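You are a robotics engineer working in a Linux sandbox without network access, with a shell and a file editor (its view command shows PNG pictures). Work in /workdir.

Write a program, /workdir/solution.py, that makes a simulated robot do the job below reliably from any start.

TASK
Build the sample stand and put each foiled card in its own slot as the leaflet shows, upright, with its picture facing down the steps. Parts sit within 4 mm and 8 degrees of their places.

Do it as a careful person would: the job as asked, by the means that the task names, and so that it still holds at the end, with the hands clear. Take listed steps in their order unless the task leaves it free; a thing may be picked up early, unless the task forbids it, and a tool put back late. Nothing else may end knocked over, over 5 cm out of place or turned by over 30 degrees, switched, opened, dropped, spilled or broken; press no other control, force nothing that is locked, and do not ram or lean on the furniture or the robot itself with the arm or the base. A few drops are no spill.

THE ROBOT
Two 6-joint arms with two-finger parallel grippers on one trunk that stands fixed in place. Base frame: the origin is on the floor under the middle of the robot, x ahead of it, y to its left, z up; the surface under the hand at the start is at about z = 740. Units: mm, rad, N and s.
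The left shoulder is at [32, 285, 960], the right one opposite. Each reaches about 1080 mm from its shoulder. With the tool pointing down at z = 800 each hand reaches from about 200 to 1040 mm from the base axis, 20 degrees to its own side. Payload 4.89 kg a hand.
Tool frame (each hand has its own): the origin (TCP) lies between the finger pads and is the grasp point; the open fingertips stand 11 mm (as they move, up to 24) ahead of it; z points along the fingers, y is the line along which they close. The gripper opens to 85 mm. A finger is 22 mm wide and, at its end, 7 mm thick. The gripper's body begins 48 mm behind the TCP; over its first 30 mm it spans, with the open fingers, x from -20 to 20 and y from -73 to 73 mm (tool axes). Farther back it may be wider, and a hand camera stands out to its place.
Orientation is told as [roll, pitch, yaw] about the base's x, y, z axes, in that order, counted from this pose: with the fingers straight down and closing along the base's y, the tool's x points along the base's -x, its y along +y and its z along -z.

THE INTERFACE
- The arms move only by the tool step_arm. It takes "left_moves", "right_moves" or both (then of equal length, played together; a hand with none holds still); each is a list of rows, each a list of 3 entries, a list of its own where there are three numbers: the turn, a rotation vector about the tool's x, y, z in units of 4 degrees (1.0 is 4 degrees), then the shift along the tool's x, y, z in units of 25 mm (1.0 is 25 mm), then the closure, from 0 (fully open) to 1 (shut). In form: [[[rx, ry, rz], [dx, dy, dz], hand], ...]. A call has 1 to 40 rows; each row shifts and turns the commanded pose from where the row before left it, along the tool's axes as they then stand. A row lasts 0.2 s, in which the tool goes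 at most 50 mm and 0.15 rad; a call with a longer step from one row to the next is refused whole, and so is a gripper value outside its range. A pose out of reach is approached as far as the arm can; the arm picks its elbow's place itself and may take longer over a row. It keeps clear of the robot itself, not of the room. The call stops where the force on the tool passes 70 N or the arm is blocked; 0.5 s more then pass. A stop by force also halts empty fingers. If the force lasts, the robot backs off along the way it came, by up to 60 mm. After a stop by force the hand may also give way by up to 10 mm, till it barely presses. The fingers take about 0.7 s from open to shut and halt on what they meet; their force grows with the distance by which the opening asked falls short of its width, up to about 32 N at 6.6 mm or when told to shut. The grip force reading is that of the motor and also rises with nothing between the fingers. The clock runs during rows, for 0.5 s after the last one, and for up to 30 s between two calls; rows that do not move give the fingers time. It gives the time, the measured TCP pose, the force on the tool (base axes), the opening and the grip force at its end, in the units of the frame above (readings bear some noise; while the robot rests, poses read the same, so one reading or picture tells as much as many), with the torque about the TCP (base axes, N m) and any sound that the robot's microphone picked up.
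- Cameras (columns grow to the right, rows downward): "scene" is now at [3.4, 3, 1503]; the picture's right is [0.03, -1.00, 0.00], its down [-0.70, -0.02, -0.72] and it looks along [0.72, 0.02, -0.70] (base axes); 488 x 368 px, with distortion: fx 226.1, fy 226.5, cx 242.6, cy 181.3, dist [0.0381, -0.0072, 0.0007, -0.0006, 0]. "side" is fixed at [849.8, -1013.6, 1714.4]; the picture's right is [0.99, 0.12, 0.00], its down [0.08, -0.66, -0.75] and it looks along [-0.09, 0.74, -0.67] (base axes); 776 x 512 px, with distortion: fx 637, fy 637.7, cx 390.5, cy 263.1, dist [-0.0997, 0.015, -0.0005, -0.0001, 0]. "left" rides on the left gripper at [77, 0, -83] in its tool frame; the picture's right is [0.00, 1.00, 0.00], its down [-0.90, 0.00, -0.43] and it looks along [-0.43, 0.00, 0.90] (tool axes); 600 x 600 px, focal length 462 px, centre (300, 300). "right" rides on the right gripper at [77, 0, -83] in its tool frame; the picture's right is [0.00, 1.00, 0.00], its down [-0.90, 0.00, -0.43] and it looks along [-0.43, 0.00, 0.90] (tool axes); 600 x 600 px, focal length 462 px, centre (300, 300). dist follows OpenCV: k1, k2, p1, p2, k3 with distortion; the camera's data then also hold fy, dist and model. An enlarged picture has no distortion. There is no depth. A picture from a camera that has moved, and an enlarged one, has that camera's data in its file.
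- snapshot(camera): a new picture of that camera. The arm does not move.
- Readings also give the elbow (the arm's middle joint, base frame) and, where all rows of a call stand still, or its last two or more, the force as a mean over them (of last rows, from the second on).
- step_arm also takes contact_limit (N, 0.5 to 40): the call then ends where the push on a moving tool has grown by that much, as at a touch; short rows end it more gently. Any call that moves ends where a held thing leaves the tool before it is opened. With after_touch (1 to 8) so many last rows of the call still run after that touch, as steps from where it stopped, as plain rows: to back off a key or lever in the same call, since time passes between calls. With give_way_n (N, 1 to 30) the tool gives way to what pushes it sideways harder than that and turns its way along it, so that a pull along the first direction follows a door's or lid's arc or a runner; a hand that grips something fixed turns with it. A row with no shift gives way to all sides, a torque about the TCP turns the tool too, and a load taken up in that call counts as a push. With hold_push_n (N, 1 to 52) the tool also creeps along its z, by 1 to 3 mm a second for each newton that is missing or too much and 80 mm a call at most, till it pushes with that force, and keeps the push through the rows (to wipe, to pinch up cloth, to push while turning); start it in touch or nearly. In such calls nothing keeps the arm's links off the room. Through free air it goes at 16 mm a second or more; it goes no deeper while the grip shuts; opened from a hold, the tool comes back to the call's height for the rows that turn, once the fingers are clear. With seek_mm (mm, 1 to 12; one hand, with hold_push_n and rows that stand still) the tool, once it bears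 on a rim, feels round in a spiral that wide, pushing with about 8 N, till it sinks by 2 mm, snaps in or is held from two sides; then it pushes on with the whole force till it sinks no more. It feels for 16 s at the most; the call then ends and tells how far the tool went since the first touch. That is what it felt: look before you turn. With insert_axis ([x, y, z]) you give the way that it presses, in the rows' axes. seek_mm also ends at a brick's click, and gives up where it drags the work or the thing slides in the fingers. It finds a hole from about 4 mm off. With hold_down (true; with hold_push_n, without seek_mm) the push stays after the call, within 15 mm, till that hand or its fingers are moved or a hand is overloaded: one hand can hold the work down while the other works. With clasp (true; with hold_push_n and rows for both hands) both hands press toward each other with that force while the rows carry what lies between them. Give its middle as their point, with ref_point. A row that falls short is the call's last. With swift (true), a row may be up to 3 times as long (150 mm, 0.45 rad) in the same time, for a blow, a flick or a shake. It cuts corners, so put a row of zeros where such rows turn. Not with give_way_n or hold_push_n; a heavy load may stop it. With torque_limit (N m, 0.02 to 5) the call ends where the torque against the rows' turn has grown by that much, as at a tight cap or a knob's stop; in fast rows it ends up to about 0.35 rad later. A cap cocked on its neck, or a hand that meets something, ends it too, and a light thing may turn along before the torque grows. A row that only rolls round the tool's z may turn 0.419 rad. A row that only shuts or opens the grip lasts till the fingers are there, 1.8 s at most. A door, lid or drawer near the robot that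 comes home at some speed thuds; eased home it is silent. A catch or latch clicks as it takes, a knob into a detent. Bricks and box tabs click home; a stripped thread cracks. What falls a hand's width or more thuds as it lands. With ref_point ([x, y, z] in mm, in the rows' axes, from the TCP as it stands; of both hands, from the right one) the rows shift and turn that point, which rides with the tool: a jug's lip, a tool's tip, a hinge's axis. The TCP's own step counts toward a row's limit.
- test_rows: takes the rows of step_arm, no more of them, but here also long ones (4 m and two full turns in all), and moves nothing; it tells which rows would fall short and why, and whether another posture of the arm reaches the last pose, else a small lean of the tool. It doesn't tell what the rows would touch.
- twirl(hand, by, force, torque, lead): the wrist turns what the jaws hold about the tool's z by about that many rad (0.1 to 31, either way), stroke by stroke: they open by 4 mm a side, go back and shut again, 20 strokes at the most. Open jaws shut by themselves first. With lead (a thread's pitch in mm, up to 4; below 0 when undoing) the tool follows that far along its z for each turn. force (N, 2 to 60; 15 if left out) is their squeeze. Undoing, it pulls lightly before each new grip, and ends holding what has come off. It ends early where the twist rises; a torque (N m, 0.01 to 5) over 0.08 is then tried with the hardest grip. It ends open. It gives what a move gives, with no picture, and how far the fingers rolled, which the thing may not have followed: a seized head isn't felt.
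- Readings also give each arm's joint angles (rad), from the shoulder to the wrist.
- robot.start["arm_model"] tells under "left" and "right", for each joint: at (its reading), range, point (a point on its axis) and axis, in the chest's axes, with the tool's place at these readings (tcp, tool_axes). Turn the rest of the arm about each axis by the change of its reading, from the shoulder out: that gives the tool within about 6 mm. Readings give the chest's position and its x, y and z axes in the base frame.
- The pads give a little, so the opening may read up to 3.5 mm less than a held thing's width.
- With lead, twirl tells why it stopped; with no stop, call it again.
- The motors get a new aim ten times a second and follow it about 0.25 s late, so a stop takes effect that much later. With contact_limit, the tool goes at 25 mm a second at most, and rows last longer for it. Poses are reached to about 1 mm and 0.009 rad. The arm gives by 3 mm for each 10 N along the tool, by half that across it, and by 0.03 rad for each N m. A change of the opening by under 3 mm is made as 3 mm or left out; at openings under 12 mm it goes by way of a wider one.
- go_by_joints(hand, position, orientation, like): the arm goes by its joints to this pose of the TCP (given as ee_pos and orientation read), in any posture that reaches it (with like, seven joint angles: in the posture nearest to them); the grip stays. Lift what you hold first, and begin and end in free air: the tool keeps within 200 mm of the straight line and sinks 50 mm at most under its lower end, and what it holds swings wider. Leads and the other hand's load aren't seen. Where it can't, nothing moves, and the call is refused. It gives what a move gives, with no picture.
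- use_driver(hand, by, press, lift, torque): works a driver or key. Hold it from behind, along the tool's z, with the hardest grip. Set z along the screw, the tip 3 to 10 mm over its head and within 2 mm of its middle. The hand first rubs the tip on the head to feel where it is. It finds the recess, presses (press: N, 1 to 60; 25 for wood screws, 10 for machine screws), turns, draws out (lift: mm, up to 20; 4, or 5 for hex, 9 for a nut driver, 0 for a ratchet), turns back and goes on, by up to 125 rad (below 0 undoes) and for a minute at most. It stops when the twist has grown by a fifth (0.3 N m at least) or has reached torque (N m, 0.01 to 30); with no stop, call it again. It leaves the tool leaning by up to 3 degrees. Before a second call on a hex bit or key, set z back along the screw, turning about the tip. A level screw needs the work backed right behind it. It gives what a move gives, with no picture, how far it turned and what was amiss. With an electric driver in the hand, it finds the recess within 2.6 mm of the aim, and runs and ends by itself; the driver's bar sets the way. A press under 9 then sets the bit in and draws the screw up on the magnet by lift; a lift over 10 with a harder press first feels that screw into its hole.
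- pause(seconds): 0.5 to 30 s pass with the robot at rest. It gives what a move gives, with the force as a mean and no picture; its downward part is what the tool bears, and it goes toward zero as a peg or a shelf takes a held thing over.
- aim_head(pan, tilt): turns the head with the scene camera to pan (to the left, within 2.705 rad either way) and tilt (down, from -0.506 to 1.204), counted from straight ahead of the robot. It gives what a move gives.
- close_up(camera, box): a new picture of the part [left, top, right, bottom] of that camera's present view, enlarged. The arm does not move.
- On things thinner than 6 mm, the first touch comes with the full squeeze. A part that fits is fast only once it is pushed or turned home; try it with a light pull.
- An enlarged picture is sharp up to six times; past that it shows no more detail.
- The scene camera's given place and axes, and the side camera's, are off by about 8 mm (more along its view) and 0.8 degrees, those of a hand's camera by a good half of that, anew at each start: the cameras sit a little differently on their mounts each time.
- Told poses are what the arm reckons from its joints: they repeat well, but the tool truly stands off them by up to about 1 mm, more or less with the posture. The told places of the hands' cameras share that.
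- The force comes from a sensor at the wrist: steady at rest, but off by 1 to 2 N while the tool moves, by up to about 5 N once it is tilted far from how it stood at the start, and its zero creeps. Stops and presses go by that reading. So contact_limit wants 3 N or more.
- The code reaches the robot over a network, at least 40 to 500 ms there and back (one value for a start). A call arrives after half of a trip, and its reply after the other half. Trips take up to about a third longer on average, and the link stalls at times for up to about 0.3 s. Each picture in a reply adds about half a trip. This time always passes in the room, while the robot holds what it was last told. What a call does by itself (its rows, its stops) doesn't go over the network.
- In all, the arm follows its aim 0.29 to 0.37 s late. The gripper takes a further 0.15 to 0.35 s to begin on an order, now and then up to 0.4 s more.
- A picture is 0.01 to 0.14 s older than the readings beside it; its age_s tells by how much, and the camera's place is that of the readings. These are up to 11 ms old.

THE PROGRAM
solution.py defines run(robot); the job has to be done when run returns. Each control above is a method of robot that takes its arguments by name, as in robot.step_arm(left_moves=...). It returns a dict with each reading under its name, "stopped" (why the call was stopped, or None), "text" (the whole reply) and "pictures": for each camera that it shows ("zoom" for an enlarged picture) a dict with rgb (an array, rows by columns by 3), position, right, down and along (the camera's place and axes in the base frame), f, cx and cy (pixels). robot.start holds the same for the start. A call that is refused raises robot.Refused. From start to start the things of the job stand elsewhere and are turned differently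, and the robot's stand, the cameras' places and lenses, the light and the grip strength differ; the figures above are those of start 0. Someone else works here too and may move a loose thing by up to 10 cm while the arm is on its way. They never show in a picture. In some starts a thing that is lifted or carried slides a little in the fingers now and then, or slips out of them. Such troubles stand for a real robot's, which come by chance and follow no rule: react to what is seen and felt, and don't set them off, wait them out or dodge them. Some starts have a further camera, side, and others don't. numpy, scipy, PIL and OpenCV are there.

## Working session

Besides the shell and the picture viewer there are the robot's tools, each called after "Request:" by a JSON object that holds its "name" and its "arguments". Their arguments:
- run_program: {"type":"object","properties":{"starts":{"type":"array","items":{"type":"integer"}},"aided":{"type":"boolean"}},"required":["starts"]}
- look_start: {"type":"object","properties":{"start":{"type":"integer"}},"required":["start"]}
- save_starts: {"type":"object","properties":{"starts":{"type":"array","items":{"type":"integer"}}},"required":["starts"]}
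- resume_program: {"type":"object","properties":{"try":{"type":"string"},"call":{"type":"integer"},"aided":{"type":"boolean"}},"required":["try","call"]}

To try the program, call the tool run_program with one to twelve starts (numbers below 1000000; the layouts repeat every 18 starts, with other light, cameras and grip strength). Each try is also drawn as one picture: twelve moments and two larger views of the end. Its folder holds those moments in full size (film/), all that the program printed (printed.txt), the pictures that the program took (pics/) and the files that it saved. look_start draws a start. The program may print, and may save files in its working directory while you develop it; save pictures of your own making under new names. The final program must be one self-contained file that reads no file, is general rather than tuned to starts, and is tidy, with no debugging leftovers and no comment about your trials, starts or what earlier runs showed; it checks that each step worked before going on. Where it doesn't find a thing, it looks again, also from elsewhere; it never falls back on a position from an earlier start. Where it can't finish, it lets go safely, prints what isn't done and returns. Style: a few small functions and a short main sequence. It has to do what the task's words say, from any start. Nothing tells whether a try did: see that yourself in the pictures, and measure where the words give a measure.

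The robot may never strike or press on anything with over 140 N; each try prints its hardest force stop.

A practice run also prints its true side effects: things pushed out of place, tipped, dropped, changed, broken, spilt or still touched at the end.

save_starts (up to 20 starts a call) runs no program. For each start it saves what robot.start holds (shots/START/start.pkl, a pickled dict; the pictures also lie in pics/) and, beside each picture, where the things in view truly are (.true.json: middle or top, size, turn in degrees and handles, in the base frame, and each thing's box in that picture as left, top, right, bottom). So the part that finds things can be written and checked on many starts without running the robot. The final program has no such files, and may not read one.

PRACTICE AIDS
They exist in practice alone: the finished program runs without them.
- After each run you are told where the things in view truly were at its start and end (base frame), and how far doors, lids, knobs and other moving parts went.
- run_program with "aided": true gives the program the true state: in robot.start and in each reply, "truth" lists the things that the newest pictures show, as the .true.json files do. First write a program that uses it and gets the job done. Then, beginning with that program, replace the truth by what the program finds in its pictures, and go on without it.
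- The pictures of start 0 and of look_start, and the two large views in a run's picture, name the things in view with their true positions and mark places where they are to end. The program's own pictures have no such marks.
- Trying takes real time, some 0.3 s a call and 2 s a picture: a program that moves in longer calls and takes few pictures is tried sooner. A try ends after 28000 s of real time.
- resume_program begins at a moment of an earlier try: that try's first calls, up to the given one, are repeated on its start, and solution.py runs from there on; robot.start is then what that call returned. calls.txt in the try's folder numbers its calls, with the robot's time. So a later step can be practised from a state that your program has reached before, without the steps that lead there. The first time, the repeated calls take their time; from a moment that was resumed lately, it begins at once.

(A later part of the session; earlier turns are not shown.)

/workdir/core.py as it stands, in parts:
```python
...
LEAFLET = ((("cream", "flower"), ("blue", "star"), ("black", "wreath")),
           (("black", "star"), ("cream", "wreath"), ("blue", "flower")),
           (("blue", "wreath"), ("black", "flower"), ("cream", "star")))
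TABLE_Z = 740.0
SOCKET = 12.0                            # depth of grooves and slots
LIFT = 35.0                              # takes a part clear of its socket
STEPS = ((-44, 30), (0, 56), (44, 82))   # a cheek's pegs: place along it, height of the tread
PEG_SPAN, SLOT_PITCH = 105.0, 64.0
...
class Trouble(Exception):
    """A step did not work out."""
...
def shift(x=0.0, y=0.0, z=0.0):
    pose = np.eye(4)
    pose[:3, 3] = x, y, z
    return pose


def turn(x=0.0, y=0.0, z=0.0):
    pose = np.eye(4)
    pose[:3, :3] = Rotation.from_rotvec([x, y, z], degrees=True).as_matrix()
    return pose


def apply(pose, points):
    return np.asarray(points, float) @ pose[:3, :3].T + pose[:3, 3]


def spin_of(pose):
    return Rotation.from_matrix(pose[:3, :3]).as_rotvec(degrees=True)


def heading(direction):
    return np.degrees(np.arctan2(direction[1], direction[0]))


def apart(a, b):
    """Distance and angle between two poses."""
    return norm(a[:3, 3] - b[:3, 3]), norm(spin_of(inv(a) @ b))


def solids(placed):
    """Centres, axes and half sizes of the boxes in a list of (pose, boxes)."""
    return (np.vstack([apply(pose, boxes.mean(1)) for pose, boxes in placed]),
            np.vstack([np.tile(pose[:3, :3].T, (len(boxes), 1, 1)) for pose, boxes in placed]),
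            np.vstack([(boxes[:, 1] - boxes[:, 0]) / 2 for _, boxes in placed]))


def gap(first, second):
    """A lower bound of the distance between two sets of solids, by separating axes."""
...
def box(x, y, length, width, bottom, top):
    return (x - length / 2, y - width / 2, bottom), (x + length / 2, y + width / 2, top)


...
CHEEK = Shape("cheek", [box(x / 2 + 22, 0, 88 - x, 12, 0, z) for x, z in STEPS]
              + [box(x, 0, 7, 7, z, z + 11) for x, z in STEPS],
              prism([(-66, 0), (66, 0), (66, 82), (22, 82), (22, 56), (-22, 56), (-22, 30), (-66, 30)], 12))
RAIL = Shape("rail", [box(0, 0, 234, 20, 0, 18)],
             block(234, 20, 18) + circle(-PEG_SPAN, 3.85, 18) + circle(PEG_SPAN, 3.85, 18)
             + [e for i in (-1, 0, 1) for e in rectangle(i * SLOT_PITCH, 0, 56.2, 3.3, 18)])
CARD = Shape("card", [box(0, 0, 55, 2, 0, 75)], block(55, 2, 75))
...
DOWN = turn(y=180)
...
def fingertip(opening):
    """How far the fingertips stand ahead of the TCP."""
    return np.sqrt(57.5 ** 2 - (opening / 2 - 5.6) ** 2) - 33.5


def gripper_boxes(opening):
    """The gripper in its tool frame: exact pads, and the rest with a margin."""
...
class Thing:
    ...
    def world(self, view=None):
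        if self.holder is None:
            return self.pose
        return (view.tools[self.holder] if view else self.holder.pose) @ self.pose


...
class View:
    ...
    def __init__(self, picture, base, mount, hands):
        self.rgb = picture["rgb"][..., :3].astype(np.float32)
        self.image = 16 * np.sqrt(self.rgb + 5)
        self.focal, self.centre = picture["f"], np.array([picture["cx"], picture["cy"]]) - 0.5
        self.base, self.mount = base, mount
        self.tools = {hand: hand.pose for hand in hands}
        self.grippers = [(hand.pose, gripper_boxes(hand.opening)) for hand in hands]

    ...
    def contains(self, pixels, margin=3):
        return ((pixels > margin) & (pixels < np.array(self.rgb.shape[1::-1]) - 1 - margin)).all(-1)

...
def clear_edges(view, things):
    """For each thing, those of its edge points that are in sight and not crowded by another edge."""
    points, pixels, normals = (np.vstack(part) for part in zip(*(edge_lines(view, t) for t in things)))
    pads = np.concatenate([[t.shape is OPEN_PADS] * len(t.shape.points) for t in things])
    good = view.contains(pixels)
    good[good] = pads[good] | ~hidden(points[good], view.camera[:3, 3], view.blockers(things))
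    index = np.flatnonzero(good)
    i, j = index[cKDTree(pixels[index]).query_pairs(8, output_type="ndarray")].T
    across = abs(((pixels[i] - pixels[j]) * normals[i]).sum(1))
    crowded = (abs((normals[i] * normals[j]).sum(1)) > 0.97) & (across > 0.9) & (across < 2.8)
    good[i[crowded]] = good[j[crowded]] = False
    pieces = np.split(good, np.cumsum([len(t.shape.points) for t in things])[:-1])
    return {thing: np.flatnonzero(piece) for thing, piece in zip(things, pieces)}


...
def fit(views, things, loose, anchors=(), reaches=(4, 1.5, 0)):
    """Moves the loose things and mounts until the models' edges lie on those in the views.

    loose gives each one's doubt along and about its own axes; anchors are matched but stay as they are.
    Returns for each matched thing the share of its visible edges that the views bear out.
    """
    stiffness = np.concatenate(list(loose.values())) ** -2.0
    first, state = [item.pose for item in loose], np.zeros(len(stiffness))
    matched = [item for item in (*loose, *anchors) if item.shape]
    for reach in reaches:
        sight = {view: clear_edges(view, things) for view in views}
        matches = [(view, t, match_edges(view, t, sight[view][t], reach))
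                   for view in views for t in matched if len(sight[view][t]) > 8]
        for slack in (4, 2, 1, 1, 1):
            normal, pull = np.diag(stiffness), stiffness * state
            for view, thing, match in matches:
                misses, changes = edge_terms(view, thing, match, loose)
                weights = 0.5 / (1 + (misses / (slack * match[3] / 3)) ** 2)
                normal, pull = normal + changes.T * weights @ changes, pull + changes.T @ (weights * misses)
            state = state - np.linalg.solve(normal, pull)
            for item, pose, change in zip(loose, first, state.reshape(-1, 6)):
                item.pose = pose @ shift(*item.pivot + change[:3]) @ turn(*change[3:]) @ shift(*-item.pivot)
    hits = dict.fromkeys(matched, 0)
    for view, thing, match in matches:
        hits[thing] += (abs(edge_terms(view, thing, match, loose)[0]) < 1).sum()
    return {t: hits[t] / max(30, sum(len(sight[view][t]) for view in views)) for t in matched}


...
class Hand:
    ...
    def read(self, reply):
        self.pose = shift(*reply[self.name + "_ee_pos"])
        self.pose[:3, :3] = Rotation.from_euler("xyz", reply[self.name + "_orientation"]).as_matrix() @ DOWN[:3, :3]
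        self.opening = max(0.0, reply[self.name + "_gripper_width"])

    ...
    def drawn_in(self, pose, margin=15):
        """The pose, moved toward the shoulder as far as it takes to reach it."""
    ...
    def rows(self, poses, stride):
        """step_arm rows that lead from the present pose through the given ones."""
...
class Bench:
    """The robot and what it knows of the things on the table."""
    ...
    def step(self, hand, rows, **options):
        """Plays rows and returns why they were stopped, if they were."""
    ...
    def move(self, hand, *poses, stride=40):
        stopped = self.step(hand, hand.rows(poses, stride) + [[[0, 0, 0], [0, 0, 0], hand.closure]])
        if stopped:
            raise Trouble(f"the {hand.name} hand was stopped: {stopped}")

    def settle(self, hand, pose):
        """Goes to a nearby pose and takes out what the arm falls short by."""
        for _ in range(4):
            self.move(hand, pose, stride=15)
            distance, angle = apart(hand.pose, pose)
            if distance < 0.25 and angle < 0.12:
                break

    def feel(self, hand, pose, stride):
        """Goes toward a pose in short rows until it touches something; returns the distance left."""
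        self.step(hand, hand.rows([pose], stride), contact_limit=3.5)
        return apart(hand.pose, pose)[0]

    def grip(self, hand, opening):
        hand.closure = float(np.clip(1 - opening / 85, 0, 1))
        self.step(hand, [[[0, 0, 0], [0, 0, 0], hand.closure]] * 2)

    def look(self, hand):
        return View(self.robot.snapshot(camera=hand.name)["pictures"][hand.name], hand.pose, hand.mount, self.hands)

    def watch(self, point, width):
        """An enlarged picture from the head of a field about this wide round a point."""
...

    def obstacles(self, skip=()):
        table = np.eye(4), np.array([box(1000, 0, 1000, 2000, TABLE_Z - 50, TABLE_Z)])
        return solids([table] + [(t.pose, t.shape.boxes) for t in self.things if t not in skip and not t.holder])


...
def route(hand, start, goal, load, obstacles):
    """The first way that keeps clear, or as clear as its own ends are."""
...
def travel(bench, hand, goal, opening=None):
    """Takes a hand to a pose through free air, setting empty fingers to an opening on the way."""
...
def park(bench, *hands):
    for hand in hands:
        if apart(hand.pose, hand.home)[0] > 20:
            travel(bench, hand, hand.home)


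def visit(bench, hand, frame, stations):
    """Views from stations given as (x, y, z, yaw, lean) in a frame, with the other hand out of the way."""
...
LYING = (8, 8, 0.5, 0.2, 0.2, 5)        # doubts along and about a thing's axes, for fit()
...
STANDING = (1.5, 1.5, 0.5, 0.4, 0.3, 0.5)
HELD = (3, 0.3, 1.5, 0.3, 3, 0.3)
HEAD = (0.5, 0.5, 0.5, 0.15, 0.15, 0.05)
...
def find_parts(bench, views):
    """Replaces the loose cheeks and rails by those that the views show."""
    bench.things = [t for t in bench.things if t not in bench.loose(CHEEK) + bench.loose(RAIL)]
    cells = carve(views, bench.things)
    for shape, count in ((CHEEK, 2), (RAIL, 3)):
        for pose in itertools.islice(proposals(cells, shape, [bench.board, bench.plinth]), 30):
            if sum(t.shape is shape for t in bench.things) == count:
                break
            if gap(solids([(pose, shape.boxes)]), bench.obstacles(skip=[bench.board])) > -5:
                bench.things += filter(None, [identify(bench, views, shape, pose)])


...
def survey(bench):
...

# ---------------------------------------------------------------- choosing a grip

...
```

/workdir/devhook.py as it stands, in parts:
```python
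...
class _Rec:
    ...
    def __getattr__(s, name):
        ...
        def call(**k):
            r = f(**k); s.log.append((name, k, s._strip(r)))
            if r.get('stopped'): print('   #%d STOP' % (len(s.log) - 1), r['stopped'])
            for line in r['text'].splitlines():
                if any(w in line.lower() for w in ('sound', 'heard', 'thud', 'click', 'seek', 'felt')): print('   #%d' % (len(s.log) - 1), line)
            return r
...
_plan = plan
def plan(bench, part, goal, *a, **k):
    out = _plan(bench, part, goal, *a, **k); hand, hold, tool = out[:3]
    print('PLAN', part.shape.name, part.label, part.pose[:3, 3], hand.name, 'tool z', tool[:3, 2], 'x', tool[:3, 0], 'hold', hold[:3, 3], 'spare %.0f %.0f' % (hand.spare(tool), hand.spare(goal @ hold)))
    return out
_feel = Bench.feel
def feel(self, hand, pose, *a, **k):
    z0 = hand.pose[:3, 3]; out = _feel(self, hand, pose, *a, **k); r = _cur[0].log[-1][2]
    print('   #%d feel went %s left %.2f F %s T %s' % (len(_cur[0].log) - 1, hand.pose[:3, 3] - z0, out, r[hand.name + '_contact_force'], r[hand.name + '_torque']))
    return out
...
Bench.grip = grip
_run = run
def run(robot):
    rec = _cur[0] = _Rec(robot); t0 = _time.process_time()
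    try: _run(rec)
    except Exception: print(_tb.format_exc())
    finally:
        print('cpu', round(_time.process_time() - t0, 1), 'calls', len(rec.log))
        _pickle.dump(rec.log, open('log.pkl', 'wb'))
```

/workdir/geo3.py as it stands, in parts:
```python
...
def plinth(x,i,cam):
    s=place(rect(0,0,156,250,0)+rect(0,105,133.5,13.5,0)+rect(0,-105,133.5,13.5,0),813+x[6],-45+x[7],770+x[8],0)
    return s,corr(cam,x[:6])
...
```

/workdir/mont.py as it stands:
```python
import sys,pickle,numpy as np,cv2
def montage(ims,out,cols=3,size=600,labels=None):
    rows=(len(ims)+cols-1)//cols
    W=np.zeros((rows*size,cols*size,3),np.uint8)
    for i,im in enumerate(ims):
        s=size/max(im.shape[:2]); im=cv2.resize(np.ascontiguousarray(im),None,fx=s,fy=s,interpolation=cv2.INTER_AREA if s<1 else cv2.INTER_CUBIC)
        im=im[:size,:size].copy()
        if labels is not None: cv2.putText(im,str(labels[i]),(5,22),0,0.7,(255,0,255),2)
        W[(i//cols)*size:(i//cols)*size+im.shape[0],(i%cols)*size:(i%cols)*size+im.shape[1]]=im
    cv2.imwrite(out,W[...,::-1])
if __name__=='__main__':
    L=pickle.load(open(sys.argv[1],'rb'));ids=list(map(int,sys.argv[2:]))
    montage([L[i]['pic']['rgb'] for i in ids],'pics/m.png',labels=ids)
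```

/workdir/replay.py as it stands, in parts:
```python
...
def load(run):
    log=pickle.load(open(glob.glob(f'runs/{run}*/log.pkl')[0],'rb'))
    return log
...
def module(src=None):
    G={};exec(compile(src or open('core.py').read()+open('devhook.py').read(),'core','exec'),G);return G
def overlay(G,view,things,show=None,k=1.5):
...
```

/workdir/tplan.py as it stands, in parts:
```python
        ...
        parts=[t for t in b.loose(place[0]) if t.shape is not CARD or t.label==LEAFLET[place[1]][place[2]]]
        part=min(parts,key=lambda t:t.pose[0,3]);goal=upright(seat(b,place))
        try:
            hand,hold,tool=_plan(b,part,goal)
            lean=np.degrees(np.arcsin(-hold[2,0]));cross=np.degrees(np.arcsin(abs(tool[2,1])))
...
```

```bash
cd /workdir && python3 - <<'EOF'
from core import *
import pickle
np.set_printoptions(precision=2,suppress=True,linewidth=170)
o=pickle.load(open('runs/007_start9/ramp.pkl','rb'));b=o[0][1]
print(b[:3,3],Rotation.from_matrix(b[:3,:3]@DOWN[:3,:3].T).as_euler('xyz',degrees=True))
for n,c,m in o:
    print('%3s'%n,'cmd',c[:3,3]-b[:3,3],spin_of(inv(b)@c),'got',m[:3,3],spin_of(inv(b)@m),'tool',(inv(b)@m)[:3,3])
EOF
```

```text
[781.   20.5 930.1] [ -0.   -22.12  20.17]
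base cmd [0. 0. 0.] [0. 0. 0.] got [781.   20.5 930.1] [0. 0. 0.] tool [0. 0. 0.]
  x cmd [0.25 0.   0.  ] [0. 0. 0.] got [781.   20.6 930. ] [0.   0.11 0.  ] tool [0.01 0.09 0.11]
  x cmd [0.5 0.  0. ] [0. 0. 0.] got [781.   20.6 930. ] [0.   0.11 0.  ] tool [0.01 0.09 0.11]
  x cmd [0.75 0.   0.  ] [0. 0. 0.] got [781.   20.6 930. ] [0.   0.11 0.  ] tool [0.01 0.09 0.11]
  x cmd [1. 0. 0.] [0. 0. 0.] got [781.8  20.6 929.9] [0.   0.11 0.  ] tool [-0.65 -0.18  0.48]
  x cmd [1.25 0.   0.  ] [0. 0. 0.] got [781.6  20.5 930.1] [0.   0.11 0.  ] tool [-0.52 -0.21  0.21]
  x cmd [1.5 0.  0. ] [0. 0. 0.] got [781.6  20.5 930. ] [0.   0.11 0.  ] tool [-0.48 -0.21  0.3 ]
  x cmd [1.75 0.   0.  ] [0. 0. 0.] got [782.7  20.7 930.1] [0.   0.11 0.  ] tool [-1.54 -0.4   0.63]
  x cmd [2. 0. 0.] [0. 0. 0.] got [782.7  20.7 930.2] [0.   0.11 0.  ] tool [-1.58 -0.4   0.53]
  x cmd [2.25 0.   0.  ] [0. 0. 0.] got [782.7  20.7 930.1] [0.   0.11 0.  ] tool [-1.54 -0.4   0.63]
  x cmd [2.5 0.  0. ] [0. 0. 0.] got [782.7  20.7 930.1] [0.   0.11 0.  ] tool [-1.54 -0.4   0.63]
  x cmd [2.75 0.   0.  ] [0. 0. 0.] got [783.6  20.7 930.2] [0.   0.11 0.  ] tool [-2.36 -0.71  0.85]
  x cmd [3. 0. 0.] [0. 0. 0.] got [783.6  20.7 930.3] [0.   0.11 0.  ] tool [-2.4  -0.71  0.76]
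  y cmd [3.   0.25 0.  ] [0. 0. 0.] got [783.6  20.7 930.3] [0.   0.11 0.  ] tool [-2.4  -0.71  0.76]
  y cmd [3.  0.5 0. ] [0. 0. 0.] got [783.6  20.7 930.3] [0.   0.11 0.  ] tool [-2.4  -0.71  0.76]
  y cmd [3.   0.75 0.  ] [0. 0. 0.] got [783.9  21.3 930.3] [-0.02  0.   -0.05] tool [-2.85 -0.25  0.94]
  y cmd [3. 1. 0.] [0. 0. 0.] got [783.8  21.1 930.1] [-0.02  0.11 -0.05] tool [-2.63 -0.4   1.07]
  y cmd [3.   1.25 0.  ] [0. 0. 0.] got [783.8  21.1 930.2] [-0.02  0.11 -0.05] tool [-2.66 -0.4   0.97]
  y cmd [3.  1.5 0. ] [0. 0. 0.] got [783.6  22.1 930.2] [-0.02  0.11 -0.05] tool [-2.81  0.61  1.03]
  y cmd [3.   1.75 0.  ] [0. 0. 0.] got [783.6  22.  930.2] [-0.02  0.11 -0.05] tool [-2.78  0.51  1.02]
  y cmd [3. 2. 0.] [0. 0. 0.] got [783.6  22.1 930.2] [-0.02  0.11 -0.05] tool [-2.81  0.61  1.03]
  y cmd [3.   2.25 0.  ] [0. 0. 0.] got [783.6  22.1 930.2] [-0.02  0.11 -0.05] tool [-2.81  0.61  1.03]
  y cmd [3.  2.5 0. ] [0. 0. 0.] got [783.5  22.5 930.1] [-0.02  0.11 -0.05] tool [-2.81  1.02  1.14]
  y cmd [3.   2.75 0.  ] [0. 0. 0.] got [783.6  22.9 930.2] [-0.02  0.11 -0.05] tool [-3.07  1.36  1.14]
  y cmd [3. 3. 0.] [0. 0. 0.] got [783.6  22.9 930.2] [-0.02  0.11 -0.05] tool [-3.07  1.36  1.14]
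  z cmd [ 3.    3.   -0.25] [0. 0. 0.] got [783.6  22.9 930.2] [-0.02  0.11 -0.05] tool [-3.07  1.36  1.14]
  z cmd [ 3.   3.  -0.5] [0. 0. 0.] got [783.6  22.9 930.2] [-0.02  0.11 -0.05] tool [-3.07  1.36  1.14]
  z cmd [ 3.    3.   -0.75] [0. 0. 0.] got [783.6  22.9 930.2] [-0.02  0.11 -0.05] tool [-3.07  1.36  1.14]
  z cmd [ 3.  3. -1.] [0. 0. 0.] got [783.6  22.9 930.2] [-0.02  0.11 -0.05] tool [-3.07  1.36  1.14]
  z cmd [ 3.    3.   -1.25] [0. 0. 0.] got [783.7  23.  929.1] [-0.02  0.11 -0.05] tool [-2.77  1.42  2.21]
  z cmd [ 3.   3.  -1.5] [0. 0. 0.] got [783.7  23.  929.1] [-0.02  0.11 -0.05] tool [-2.77  1.42  2.21]
  z cmd [ 3.    3.   -1.75] [0. 0. 0.] got [783.7  23.  929.1] [-0.02  0.11 -0.05] tool [-2.77  1.42  2.21]
  z cmd [ 3.  3. -2.] [0. 0. 0.] got [783.7  23.  929.1] [-0.02  0.11 -0.05] tool [-2.77  1.42  2.21]
  z cmd [ 3.    3.   -2.25] [0. 0. 0.] got [783.6  23.  928.2] [-0.02  0.11 -0.05] tool [-2.34  1.45  3.  ]
  z cmd [ 3.   3.  -2.5] [0. 0. 0.] got [783.6  23.  928.2] [-0.02  0.11 -0.05] tool [-2.34  1.45  3.  ]
  z cmd [ 3.    3.   -2.75] [0. 0. 0.] got [783.6  23.  928.2] [-0.02  0.11 -0.05] tool [-2.34  1.45  3.  ]
  z cmd [ 3.  3. -3.] [0. 0. 0.] got [783.6  23.  928.2] [-0.02  0.11 -0.05] tool [-2.34  1.45  3.  ]
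 -x cmd [ 2.75  3.   -3.  ] [0. 0. 0.] got [783.6  23.  928.2] [-0.02  0.11 -0.05] tool [-2.34  1.45  3.  ]
 -x cmd [ 2.5  3.  -3. ] [0. 0. 0.] got [783.6  23.  928.2] [-0.02  0.11 -0.05] tool [-2.34  1.45  3.  ]
 -x cmd [ 2.25  3.   -3.  ] [0. 0. 0.] got [783.   22.8 928.3] [-0.02  0.   -0.05] tool [-1.8   1.47  2.67]
 -x cmd [ 2.  3. -3.] [0. 0. 0.] got [783.1  22.9 928.1] [-0.02  0.11 -0.05] tool [-1.84  1.53  2.91]
 -x cmd [ 1.75  3.   -3.  ] [0. 0. 0.] got [783.1  22.9 928.2] [-0.02  0.11 -0.05] tool [-1.88  1.53  2.81]
 -x cmd [ 1.5  3.  -3. ] [0. 0. 0.] got [782.   23.3 928. ] [-0.02  0.11 -0.05] tool [-0.97  2.28  2.66]
 -x cmd [ 1.25  3.   -3.  ] [0. 0. 0.] got [782.   23.3 928.1] [-0.02  0.11 -0.05] tool [-1.01  2.28  2.57]
 -x cmd [ 1.  3. -3.] [0. 0. 0.] got [782.   23.3 928. ] [-0.02  0.11 -0.05] tool [-0.97  2.28  2.66]
 -x cmd [ 0.75  3.   -3.  ] [0. 0. 0.] got [782.   23.3 928.1] [-0.02  0.11 -0.05] tool [-1.01  2.28  2.57]
 -x cmd [ 0.5  3.  -3. ] [0. 0. 0.] got [781.   23.1 927.9] [-0.02  0.11 -0.05] tool [-0.    2.44  2.38]
 -x cmd [ 0.25  3.   -3.  ] [0. 0. 0.] got [781.   23.1 927.9] [-0.02  0.11 -0.05] tool [-0.    2.44  2.38]
 -x cmd [ 0.  3. -3.] [0. 0. 0.] got [781.   23.1 927.9] [-0.02  0.11 -0.05] tool [-0.    2.44  2.38]
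 ry cmd [ 0.  3. -3.] [0.   0.13 0.  ] got [781.   23.1 927.9] [-0.02  0.11 -0.05] tool [-0.    2.44  2.38]
 ry cmd [ 0.  3. -3.] [0.   0.25 0.  ] got [781.   23.1 927.9] [-0.02  0.11 -0.05] tool [-0.    2.44  2.38]
 ry cmd [ 0.  3. -3.] [0.   0.38 0.  ] got [781.   23.1 927.9] [-0.02  0.11 -0.05] tool [-0.    2.44  2.38]
 ry cmd [ 0.  3. -3.] [0.  0.5 0. ] got [781.   23.1 927.9] [-0.02  0.11 -0.05] tool [-0.    2.44  2.38]
 ry cmd [ 0.  3. -3.] [0.   0.62 0.  ] got [781.1  23.1 928.1] [-0.15  0.52  0.05] tool [-0.16  2.41  2.23]
 ry cmd [ 0.  3. -3.] [0.   0.75 0.  ] got [781.1  23.1 928. ] [-0.15  0.52  0.05] tool [-0.13  2.41  2.32]
 ry cmd [ 0.  3. -3.] [0.   0.88 0.  ] got [781.1  23.1 928. ] [-0.15  0.52  0.05] tool [-0.13  2.41  2.32]
 ry cmd [ 0.  3. -3.] [0. 1. 0.] got [781.1  23.1 927.9] [ 0.11  1.2  -0.  ] tool [-0.09  2.41  2.41]
 ry cmd [ 0.  3. -3.] [0.   1.13 0.  ] got [781.   23.  927.9] [-0.    1.03 -0.  ] tool [0.03 2.35 2.36]
 ry cmd [ 0.  3. -3.] [0.   1.25 0.  ] got [781.   23.  927.9] [-0.    1.03 -0.  ] tool [0.03 2.35 2.36]
 rz cmd [ 0.  3. -3.] [0.   1.25 0.12] got [781.   23.  927.9] [-0.    1.03 -0.  ] tool [0.03 2.35 2.36]
 rz cmd [ 0.  3. -3.] [0.   1.25 0.25] got [781.   23.  927.9] [0.11 1.03 0.43] tool [0.03 2.35 2.36]
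 rz cmd [ 0.  3. -3.] [0.   1.25 0.37] got [781.  23. 928.] [0.11 1.03 0.43] tool [-0.01  2.35  2.27]
 rz cmd [ 0.  3. -3.] [0.01 1.25 0.5 ] got [781.   23.  927.9] [0.11 1.03 0.43] tool [0.03 2.35 2.36]
 rz cmd [ 0.  3. -3.] [0.01 1.25 0.62] got [781.   23.  927.9] [0.11 1.03 0.43] tool [0.03 2.35 2.36]
 rz cmd [ 0.  3. -3.] [0.01 1.25 0.75] got [781.   23.  927.9] [0.11 1.03 0.43] tool [0.03 2.35 2.36]
 rz cmd [ 0.  3. -3.] [0.01 1.25 0.87] got [781.   23.  927.9] [0.36 1.03 0.91] tool [0.03 2.35 2.36]
 rz cmd [ 0.  3. -3.] [0.01 1.25 1.  ] got [781.  23. 928.] [0.36 1.03 0.91] tool [-0.01  2.35  2.27]
 rz cmd [ 0.  3. -3.] [0.01 1.25 1.12] got [781.  23. 928.] [0.36 1.03 0.91] tool [-0.01  2.35  2.27]
 rz cmd [ 0.  3. -3.] [0.01 1.25 1.25] got [780.9  23.  927.9] [-0.01  1.2   1.45] tool [0.12 2.38 2.33]
 z2 cmd [ 0.  3. -5.] [0.01 1.25 1.25] got [780.9  23.1 926.1] [0.15 1.2  1.39] tool [0.76 2.48 4.01]
 z2 cmd [ 0.  3. -7.] [0.01 1.25 1.25] got [781.   22.8 924.3] [0.15 1.2  1.39] tool [1.45 2.16 5.67]
 z2 cmd [ 0.  3. -9.] [0.01 1.25 1.25] got [781.2  22.9 922.3] [0.15 1.2  1.39] tool [2.   2.18 7.61]
 z2 cmd [  0.   3. -11.] [0.01 1.25 1.25] got [780.9  23.  920.3] [0.03 1.2  1.39] tool [2.98 2.38 9.37]
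 z2 cmd [  0.   3. -13.] [0.01 1.25 1.25] got [780.8  22.8 918. ] [0.03 1.2  1.39] tool [ 3.99  2.23 11.44]
 z2 cmd [  0.   3. -15.] [0.01 1.25 1.25] got [781.   23.  916.1] [0.03 1.2  1.39] tool [ 4.47  2.35 13.29]
 z2 cmd [  0.   3. -17.] [0.01 1.25 1.25] got [780.9  23.9 913.8] [0.03 1.2  1.39] tool [ 5.14  3.23 15.51]
 z2 cmd [  0.   3. -19.] [0.01 1.25 1.25] got [780.8  24.  911.9] [0.03 1.2  1.39] tool [ 5.91  3.35 17.24]
```

```bash
cd /workdir && grep -c 'fit(3 views).*\*' runs/006_start9/printed.txt; python3 replay.py 006_start9 44 145 230 426 -own | tail -1
```

```text
17
replay ends at 427 step_arm
```

View /workdir/pics/m.png

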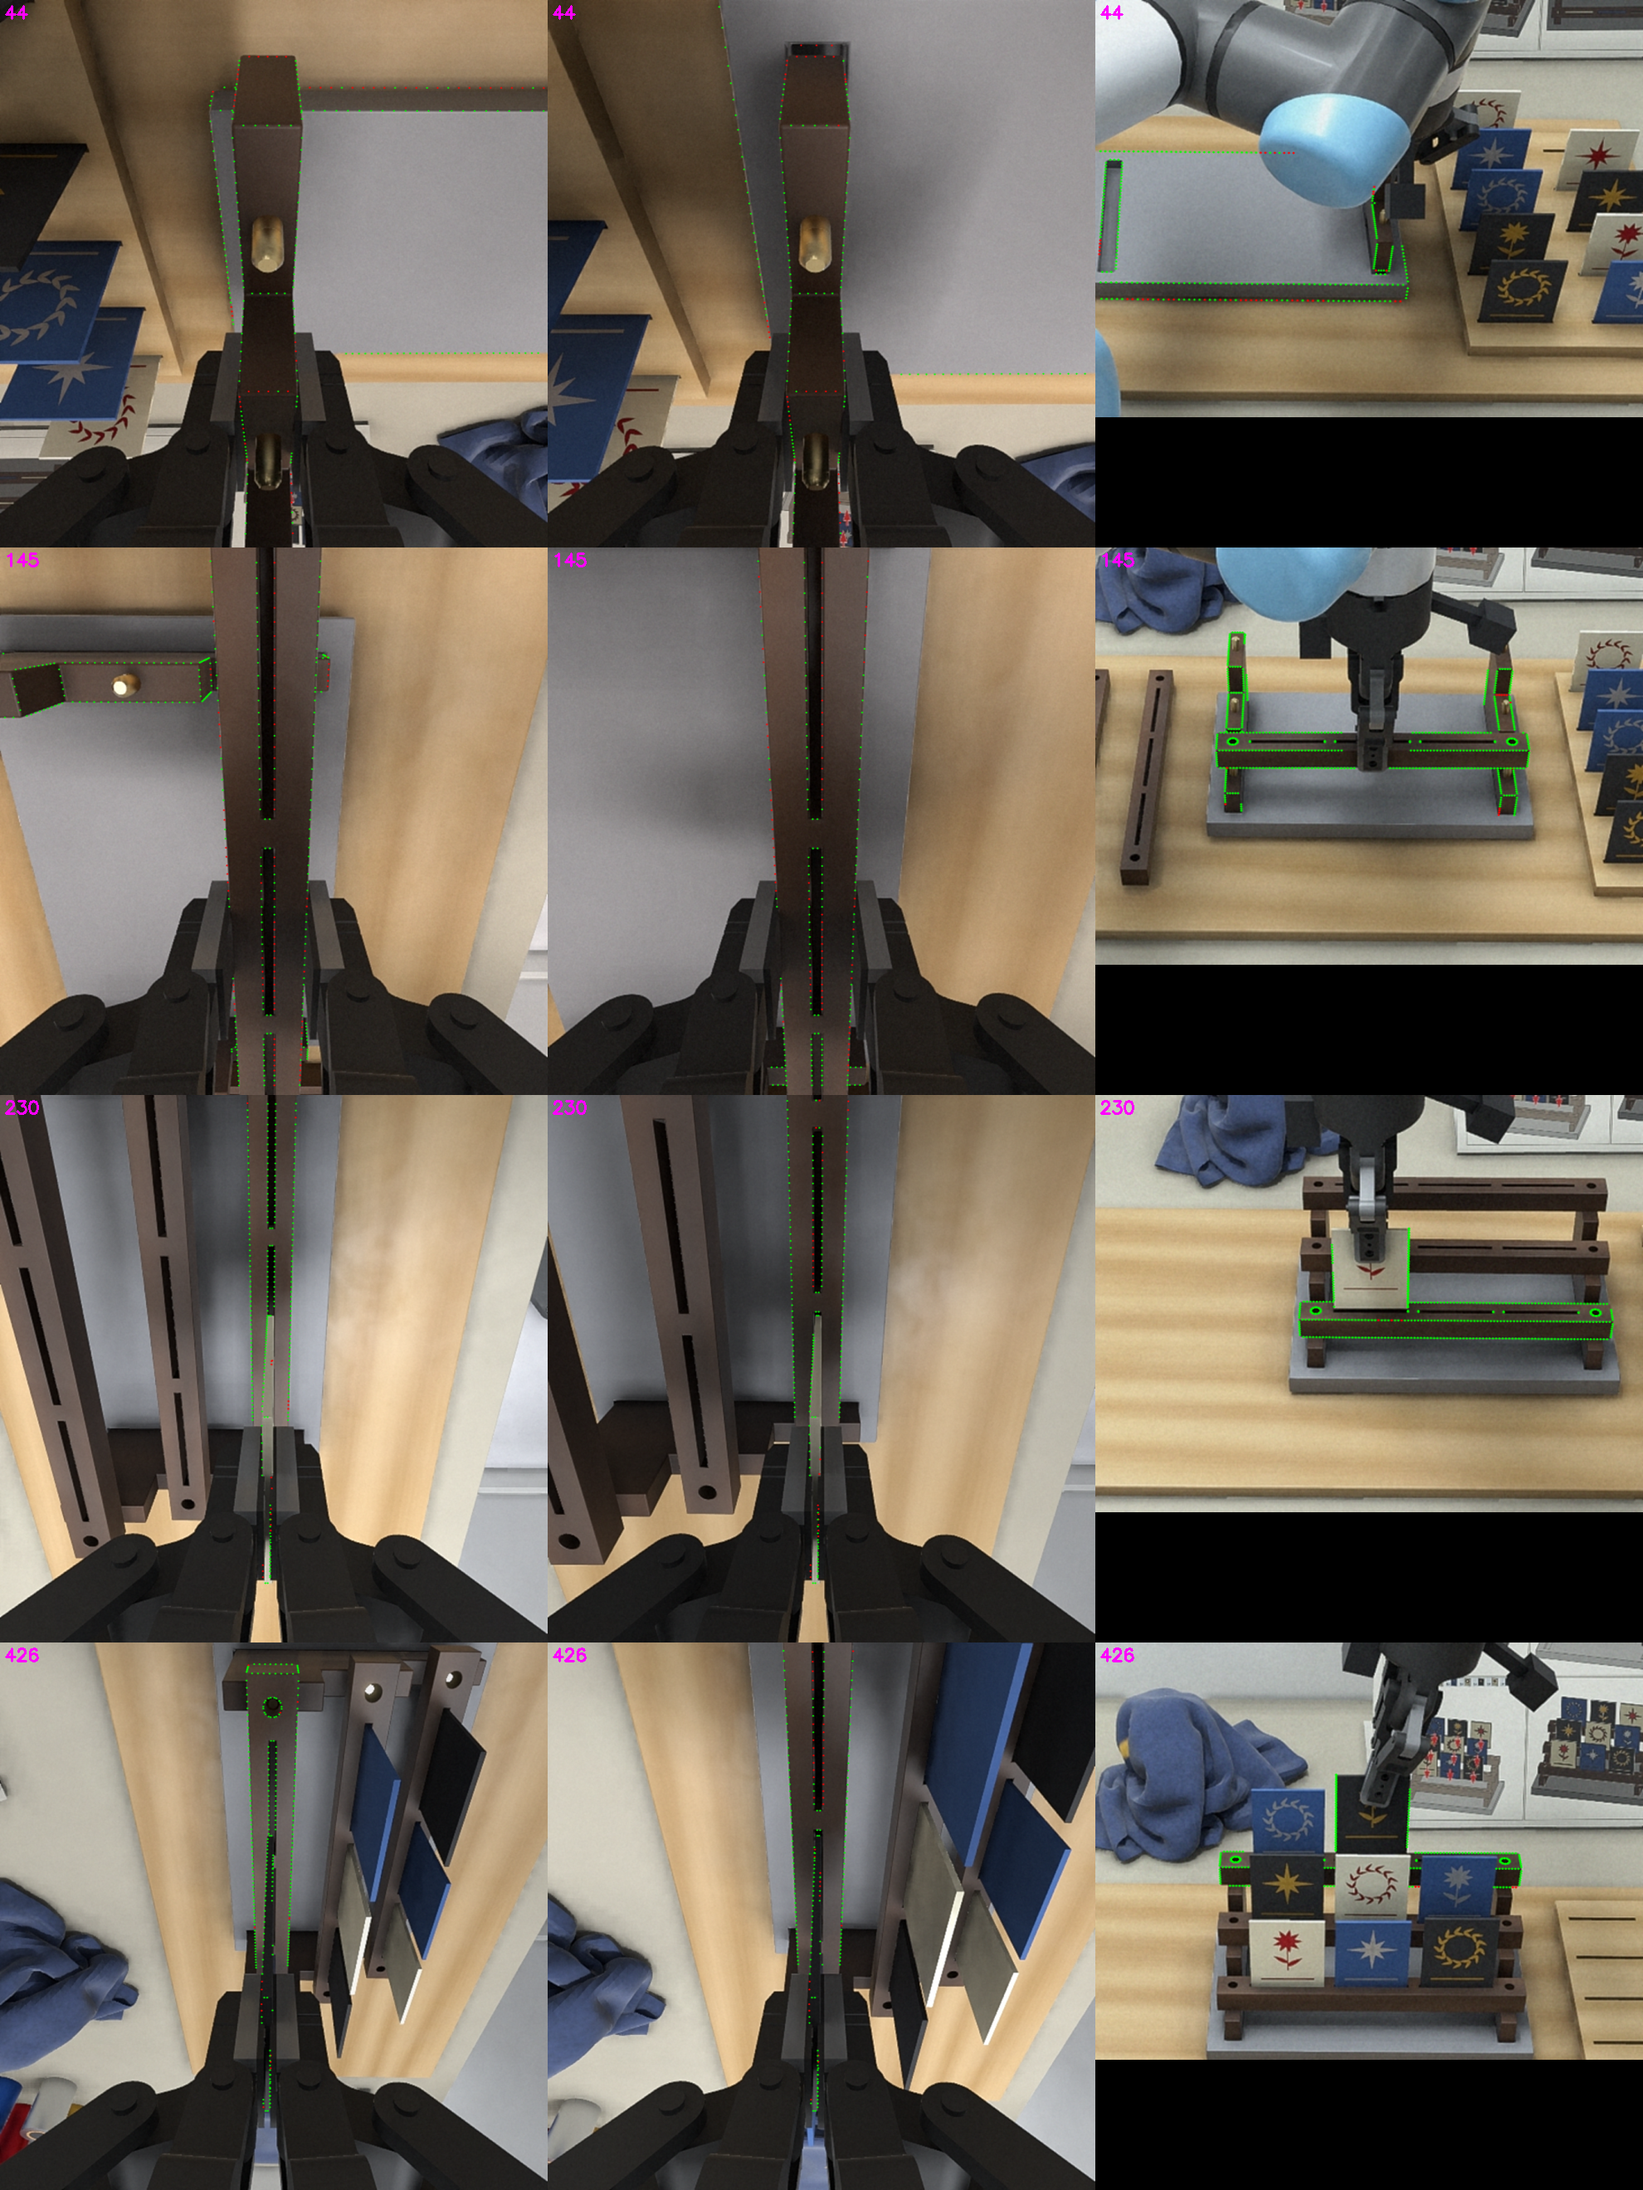

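```bash
cd /workdir && python3 - <<'EOF'
s=open('core.py').read()
a=s.index("    def settle(self, hand, pose):");b=s.index("    def feel(self")
s=s[:a]+s[b:]
s=s.replace('''    def feel(self, hand, pose, stride):
        """Goes toward a pose in short rows until it touches something; returns the distance left."""
        self.step(hand, hand.rows([pose], stride), contact_limit=3.5)
''','''    def feel(self, hand, pose, stride):
        """Goes toward a pose in short rows until it touches something; returns the distance left."""
        self.step(hand, hand.rows([pose], stride), contact_limit=TOUCH)
''')
s=s.replace('''SOCKET = 12.0                            # depth of grooves and slots
''','''GROOVE, SLOT = 10.0, 12.0                # depths
TOUCH = 3.5                              # the force (N) that counts as a touch
''')
s=s.replace("        self.base, self.mount = base, mount\n","        self.base, self.mount = base, mount\n        self.outdated = None   # a thing that may have shifted since\n")
s=s.replace("for view in views for t in matched if len(sight[view][t]) > 8]","for view in views for t in matched if len(sight[view][t]) > 8]")
s=s.replace("""    good = view.contains(pixels)
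    good[good] =""","""    good = view.contains(pixels) & np.concatenate([[t is not view.outdated] * len(t.shape.points) for t in things])
    good[good] =""")
a=s.index("# ---------------------------------------------------------------- choosing a grip")
s=s[:a]+'''def look_again(bench):
    """Finds the loose parts anew."""
    views = visit(bench, bench.left, bench.board.pose, [(-130, 310, 260, 0, 0), (-60, 200, 290, 0, -15),
                                                        (-40, 120, 280, -90, 0)])
    views += visit(bench, bench.right, bench.board.pose, [(-40, -140, 280, 90, 0), (-120, -40, 290, 0, -10)])
    park(bench, *bench.hands)
    find_parts(bench, views + [bench.watch(np.array([830, 0, TABLE_Z]), 1150)])


# ---------------------------------------------------------------- choosing a grip

# For each shape: the places along it to hold it by, and the lowest that the fingers may reach.
HOLDS = {CHEEK: ((10,), 24), RAIL: ((0, 30, -30, 60, -60, 100, -100), 3), CARD: ((0,), 50)}


def holds(shape):
    """Tool poses in a shape's frame that hold it by its flat sides, each with how awkward it is."""
    places, lowest = HOLDS[shape]
    for x, lean, yaw in itertools.product(places, np.arange(-45, 46, 7.5), (0, 180)):
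        tips = shift(x, 0, lowest + 10 * abs(np.sin(np.radians(lean))))
        yield ((x - places[0]) ** 2 / 150 + max(lean, -2 * lean) / 3,
               tips @ turn(z=yaw) @ turn(y=-lean) @ DOWN @ shift(z=-fingertip(shape.size[1])))


def resting(part):
    """The poses that a part may be gripped as: a rail may be reversed, and rolls square in the closing fingers."""
    if part.shape is not RAIL:
        return [(0, part.pose)]
    return [(2 * abs(roll), part.pose @ turn(z=yaw) @ shift(z=9) @ turn(x=roll) @ shift(z=abs(roll) / 3.3 - 9))
            for yaw in (0, 180) for roll in (0, 10, -10, 20, -20)]


def opening_for(part, tool):
    """An opening of the fingers that clears the part when the tool is at this pose."""
    return max(14, part.shape.size[1:] @ abs(tool[:3, 1] @ part.pose[:3, 1:3]) + 9)


def plan(bench, part, goal, limit=np.inf):
    """The hand, the hold and the tool's pose at the pick that take a part to a goal with the most to spare."""
    options, poses = [], resting(part)
    for (cost, hold), hand in itertools.product(holds(part.shape), bench.hands):
        at_goal = hand.spare(goal @ hold)
        for extra, pose in poses if at_goal > 5 else ():
            spare = min(at_goal, hand.spare(pose @ hold))
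            if spare > 5:
                options.append((cost + extra + max(0, 40 - spare) ** 2 / 30, hand, hold, pose @ hold))
    others = bench.obstacles(skip=[part])
    for cost, hand, hold, tool in sorted(options, key=lambda option: option[0]):
        gripper = gripper_boxes(opening_for(part, tool))
        load = [(np.eye(4), gripper_boxes(part.shape.size[1])), (inv(hold), part.shape.boxes)]
        if (cost < limit and all(gap(solids([(pose, gripper)]), others) > 1 for pose in (tool, goal @ hold))
                and gap(solids([(hold, gripper)]), solids([(np.eye(4), part.shape.boxes)])) > 2
                and route(hand, shift(z=LIFT) @ tool, shift(z=LIFT) @ goal @ hold, load, others)):
            return hand, hold, tool
    return None


def free_spots(bench, part):
    """Places on the board with room to set a part down."""
    others = bench.obstacles(skip=[part, bench.board], table=False)
    for y, yaw, x in itertools.product((220, 270, 170, 320), (0, 60, 120), (-20, 30, -70)):
        spot = bench.board.pose @ shift(x, y, 12) @ turn(z=yaw)
        if apart(spot, part.world())[0] > 50 and gap(solids([(spot, part.shape.boxes)]), others) > 22:
            yield spot


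# ---------------------------------------------------------------- picking and placing

def pick(bench, part, hand, hold, tool):
    """Looks at a part from above, grips it and lifts it."""
    park(bench, *(other for other in bench.hands if other is not hand))
    relative, opening = inv(part.pose) @ tool, opening_for(part, tool)
    height = part.shape.size[2] - HOLDS[part.shape][1] + 6
    travel(bench, hand, hand.drawn_in(shift(z=height + 30) @ tool, 5), opening)
    if fit([bench.look(hand)], bench.things, {part: LYING}, reaches=(8, 3, 1.5, 0))[part] < 0.4:
        raise Trouble(f"the {part.shape.name} is not where it was")
    tool = part.pose @ relative
    bench.move(hand, shift(z=height) @ tool, stride=15)
    if bench.feel(hand, tool, 3) > 3.5:
        raise Trouble(f"the fingers met something beside the {part.shape.name}")
    bench.grip(hand, 0)
    if not -1.5 < hand.opening - part.shape.size[1] < 2:
        raise Trouble(f"the {part.shape.name} is not in the grip")
    error = inv(hold) @ inv(tool) @ hand.pose @ hold
    part.pose, part.holder = inv(hold) @ shift(*-error[:3, 3] * (1, 0, 1)), hand
    part.pivot = apply(hold, (0, 0, 14))
    bench.move(hand, shift(z=LIFT) @ hand.pose, stride=8)


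def supports(bench, place):
    """The things that the part at a place goes into."""
    shape, index = place[:2]
    if shape is CHEEK:
        return [bench.plinth]
    return [bench.built[CHEEK, side] for side in (1, -1)] if shape is RAIL else [bench.built[RAIL, index]]


def upright(pose):
    return shift(*pose[:3, 3]) @ turn(z=heading(pose[:2, 0]))


def seat(bench, place):
    """The pose of the part at a place, from where its supports were last seen."""
    (shape, index), under = place[:2], [thing.pose for thing in supports(bench, place)]
    if shape is CHEEK:
        return upright(under[0] @ shift(0, index * PEG_SPAN, 18 - GROOVE))
    if shape is CARD:
        ends = sorted(apply(under[0], [(-1, 0, 18), (1, 0, 18)]), key=lambda end: -end @ bench.plinth.pose[:3, 1])
        along = (1 - place[2]) * SLOT_PITCH
    else:
        ends, along = [apply(pose, (STEPS[index][0], 0, STEPS[index][1])) for pose in under], 0
    return shift(*np.mean(ends, 0)) @ turn(z=heading(ends[0] - ends[1])) @ shift(along, 0, -SLOT * (shape is CARD))


DEPTH = {CHEEK: GROOVE, RAIL: 11.0, CARD: SLOT}   # how far a part goes in


def measure(bench, hand, part, place, views, reaches):
    """Adds a view from the hand and one from the head, and fits the held part and its supports to all."""
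    for view in views:
        view.outdated = part
    views += [bench.look(hand), bench.watch(part.world()[:3, 3], 330)]
    loose = {part: HELD, **dict.fromkeys(supports(bench, place), STANDING), views[-1].mount: HEAD}
    if fit(views, bench.things, loose, reaches=reaches)[part] < 0.45:
        raise Trouble(f"the {part.shape.name} is not seen in the fingers")
    views.pop()


def nudged(hand, part, goal):
    """The tool's pose, whole millimetres and half degrees away as the arm moves, that sets the part best over a goal."""
    feet = [(x * min(part.shape.size[0] / 2, PEG_SPAN), 0, 0) for x in (-1, 1)]
    needed = np.rint(2 * spin_of(goal @ inv(part.world()))) / 2
    options = []
    for extra in itertools.product((0, -0.5, 0.5), repeat=3):
        tool = shift(*hand.pose[:3, 3]) @ turn(*needed + extra) @ shift(*-hand.pose[:3, 3]) @ hand.pose
        misses = apply(goal, feet) - apply(tool @ part.pose, feet)
        way = np.rint(misses.mean(0))
        options.append((abs(misses - way)[:, :2].max() + 0.2 * apart(tool @ part.pose, goal)[1], shift(*way) @ tool))
    return min(options, key=lambda option: option[0])[1]


def insert(bench, hand, part, place):
    """Lowers the held part into its place; where it lands on the rim, lifts it and measures again."""
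    def above(height):
        return shift(z=DEPTH[part.shape] + height) @ seat(bench, place)

    for attempt in range(6):
        back, views = (above(0) @ inv(part.pose))[:2, 0], []
        travel(bench, hand, hand.drawn_in(shift(*40 * back / norm(back)) @ above(40) @ inv(part.pose), 5))
        measure(bench, hand, part, place, views, (8, 3, 1.5, 0))
        travel(bench, hand, above(22) @ inv(part.pose))
        bench.feel(hand, above(8) @ inv(part.pose), 4)
        measure(bench, hand, part, place, views, (5, 2, 1, 0))
        for height in (6, 4, 2):
            bench.feel(hand, nudged(hand, part, above(height)), 4)
        if bench.feel(hand, shift(z=-5) @ hand.pose, 0.5) < 1.6:
            if bench.feel(hand, shift(z=seat(bench, place)[2, 3] - part.world()[2, 3] - 1) @ hand.pose, 0.8) < 3.5:
                return
        bench.move(hand, shift(z=25) @ hand.pose, stride=5)
    raise Trouble(f"the {part.shape.name} does not go into its place")


def let_go(bench, hand, part):
    part.pose, part.holder, part.pivot = part.world(), None, np.zeros(3)
    bench.grip(hand, opening_for(part, hand.pose))
    bench.move(hand, hand.drawn_in(shift(z=65) @ hand.pose, 5), stride=12)


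def set_down(bench, hand, part, spot):
    travel(bench, hand, shift(z=20) @ spot @ inv(part.pose))
    fit([bench.look(hand)], bench.things, {part: HELD}, reaches=(8, 3, 1.5, 0))
    bench.feel(hand, shift(z=-3) @ spot @ inv(part.pose), 1.2)
    let_go(bench, hand, part)


def bring_near(bench, part):
    """Moves a part that is awkward to reach to a free place on the board."""
    for spot in itertools.islice(free_spots(bench, part), 8):
        way = plan(bench, part, spot)
        if way:
            pick(bench, part, *way)
            return set_down(bench, way[0], part, spot)
    raise Trouble(f"no hand can get at the {part.shape.name}")


def fill(bench, place):
    """Takes the right part to a place."""
    parts = [t for t in bench.loose(place[0]) if t.shape is not CARD or t.label == LEAFLET[place[1]][place[2]]]
    if not parts:
        raise Trouble(f"a {place[0].name} is missing")
    part = min(parts, key=lambda t: t.pose[0, 3])
    way = plan(bench, part, seat(bench, place), 45)
    if not way:
        bring_near(bench, part)
        way = plan(bench, part, seat(bench, place))
    pick(bench, part, *way)
    insert(bench, way[0], part, place)
    let_go(bench, way[0], part)
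    bench.built[place] = part
    fit([bench.look(way[0])], bench.things, dict.fromkeys([part] + supports(bench, place), STANDING))


def recover(bench):
    for hand in bench.hands:
        held = [t for t in bench.things if t.holder is hand]
        if held and hand.opening > held[0].shape.size[1] - 1.5:
            raise Trouble("still holding")
        for part in held:
            part.pose, part.holder = part.world(), None
            bench.things.remove(part)
        if apart(hand.pose, hand.home)[0] > 20:
            bench.grip(hand, hand.opening + 10)
            bench.move(hand, hand.drawn_in(shift(z=70) @ hand.pose, 5), stride=12)
    look_again(bench)


PLACES = ([(CHEEK, side) for side in (-1, 1)] + [(RAIL, step) for step in range(3)]
          + [(CARD, step, slot) for step in range(3) for slot in range(3)])


def run(robot):
    bench = Bench(robot)
    survey(bench)
    for place in PLACES:
        for attempt in range(3):
            try:
                fill(bench, place)
                break
            except Trouble as trouble:
                print("TROUBLE", trouble)
                recover(bench)
        else:
            break
    park(bench, *bench.hands)
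'''
s=s.replace('''    def obstacles(self, skip=()):
        table = np.eye(4), np.array([box(1000, 0, 1000, 2000, TABLE_Z - 50, TABLE_Z)])
        return solids([table] + [(t.pose, t.shape.boxes) for t in self.things if t not in skip and not t.holder])
''','''    def obstacles(self, skip=(), table=True):
        placed = [(t.pose, t.shape.boxes) for t in self.things if t not in skip and not t.holder]
        return solids(placed + table * [(np.eye(4), np.array([box(1000, 0, 1000, 2000, TABLE_Z - 50, TABLE_Z)]))])
''')
s=s.replace("bench.obstacles(skip=[bench.board])) > -5","bench.obstacles([bench.board], False)) > -5")
open('core.py','w').write(s)
d=open('devhook.py').read()
d=d.replace("out = _plan(bench, part, goal, *a, **k); hand, hold, tool = out[:3]\n","out = _plan(bench, part, goal, *a, **k)\n    if not out: print('PLAN none'); return out\n    hand, hold, tool = out[:3]\n")
d=d.replace("print('   #%d STOP' % (len(s.log) - 1), r['stopped'])","print('   #%d STOP' % (len(s.log) - 1), r['stopped'].replace('the force on the tool changed by as much as was asked', 'touch').split('; the commanded')[0])")
d=d.replace("_run = run\n",'''_nudged = nudged
def nudged(hand, part, goal):
    feet = [(x * min(part.shape.size[0] / 2, PEG_SPAN), 0, 0) for x in (-1, 1)]
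    _last[:] = hand, part, goal, feet
    return _nudged(hand, part, goal)
_last = []
def _miss():
    if not _last or not _last[1].holder: return ''
    hand, part, goal, feet = _last
    m = apply(inv(goal) @ part.world(), feet) - feet
    return 'miss %.2f | %.2f %.2f' % (m[0, 0], m[0, 1], m[1, 1])
_run = run
''')
d=d.replace("r[hand.name + '_torque']))","r[hand.name + '_torque']), _miss())")
d=d.replace("        print('cpu', round","        print('\\n' * 3 + ' ' * 1500 + '\\ncpu', round")
open('devhook.py','w').write(d)
t=open('tplan.py').read()
t=t.replace("goal=upright(seat(b,place))","goal=seat(b,place)").replace("hand,hold,tool=_plan(b,part,goal)","""way=_plan(b,part,goal,45)
            if not way:
                for spot in itertools.islice(free_spots(b,part),8):
                    way=_plan(b,part,spot)
                    if way: out.append('[stage %s]'%(spot[:2,3],));break
                else: raise Trouble
            hand,hold,tool=way""")
open('tplan.py','w').write(t)
EOF
python3 tplan.py 2 4 8 10 11 14; cat core.py devhook.py > solution.py
```

```text
2 [853. -25.] l+38(44) l+8(59) l+8@-0(43) l+23@-0(33) r+38@0(41) r+8(44) r+0(52) r+0(82) r+23(32) r+38(25) r+0(35) r+45(26) r+45(41) r+30(33) 3s
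4 [803.  75.] l+8(50) l+0(81) l+0@0(116) l+0@0(72) l+0@30(39) r+8(35) r+0(50) l+0(55) r+23(33) r+15(45) r+0(39) l-22(40) l+15(42) r+23(41) 3s
8 [803. -25.] l+23(43) l+0(72) l+0@0(66) l+8@-0(43) [stage [783. 195.]] l+45@0(-131) r+0(69) r+0(100) r+0(127) r+8(43) r+0(52) r+0(80) r+30(46) r+15(38) r+0(33) 3s
10 [853. -75.] r+38(37) l+8(37) r+0@0(88) l+38@-0(41) r+30@0(42) r+0(50) r+0(61) r+0(99) r+15(35) r+23(21) r+0(52) r+45(38) r+38(41) r+23(32) 3s
11 [803.  25.] l+15(50) l+0(78) l+0@0(92) l+0@0(49) r+15x10@0(18) r+0(42) r+0(76) r+0(106) r+15(38) r+0(32) r+0(61) r+38(43) r+23(36) r+15(43) 2s
14 [853. -25.] l+38(44) l+8(59) r+0@0(67) l+23@-0(33) [stage [833. 195.]] r+8x20@-60(7) r+8(44) r+0(52) r+0(82) r+23(32) r+38(25) r+0(35) r+45(26) r+45(41) r+30(33) 2s
```

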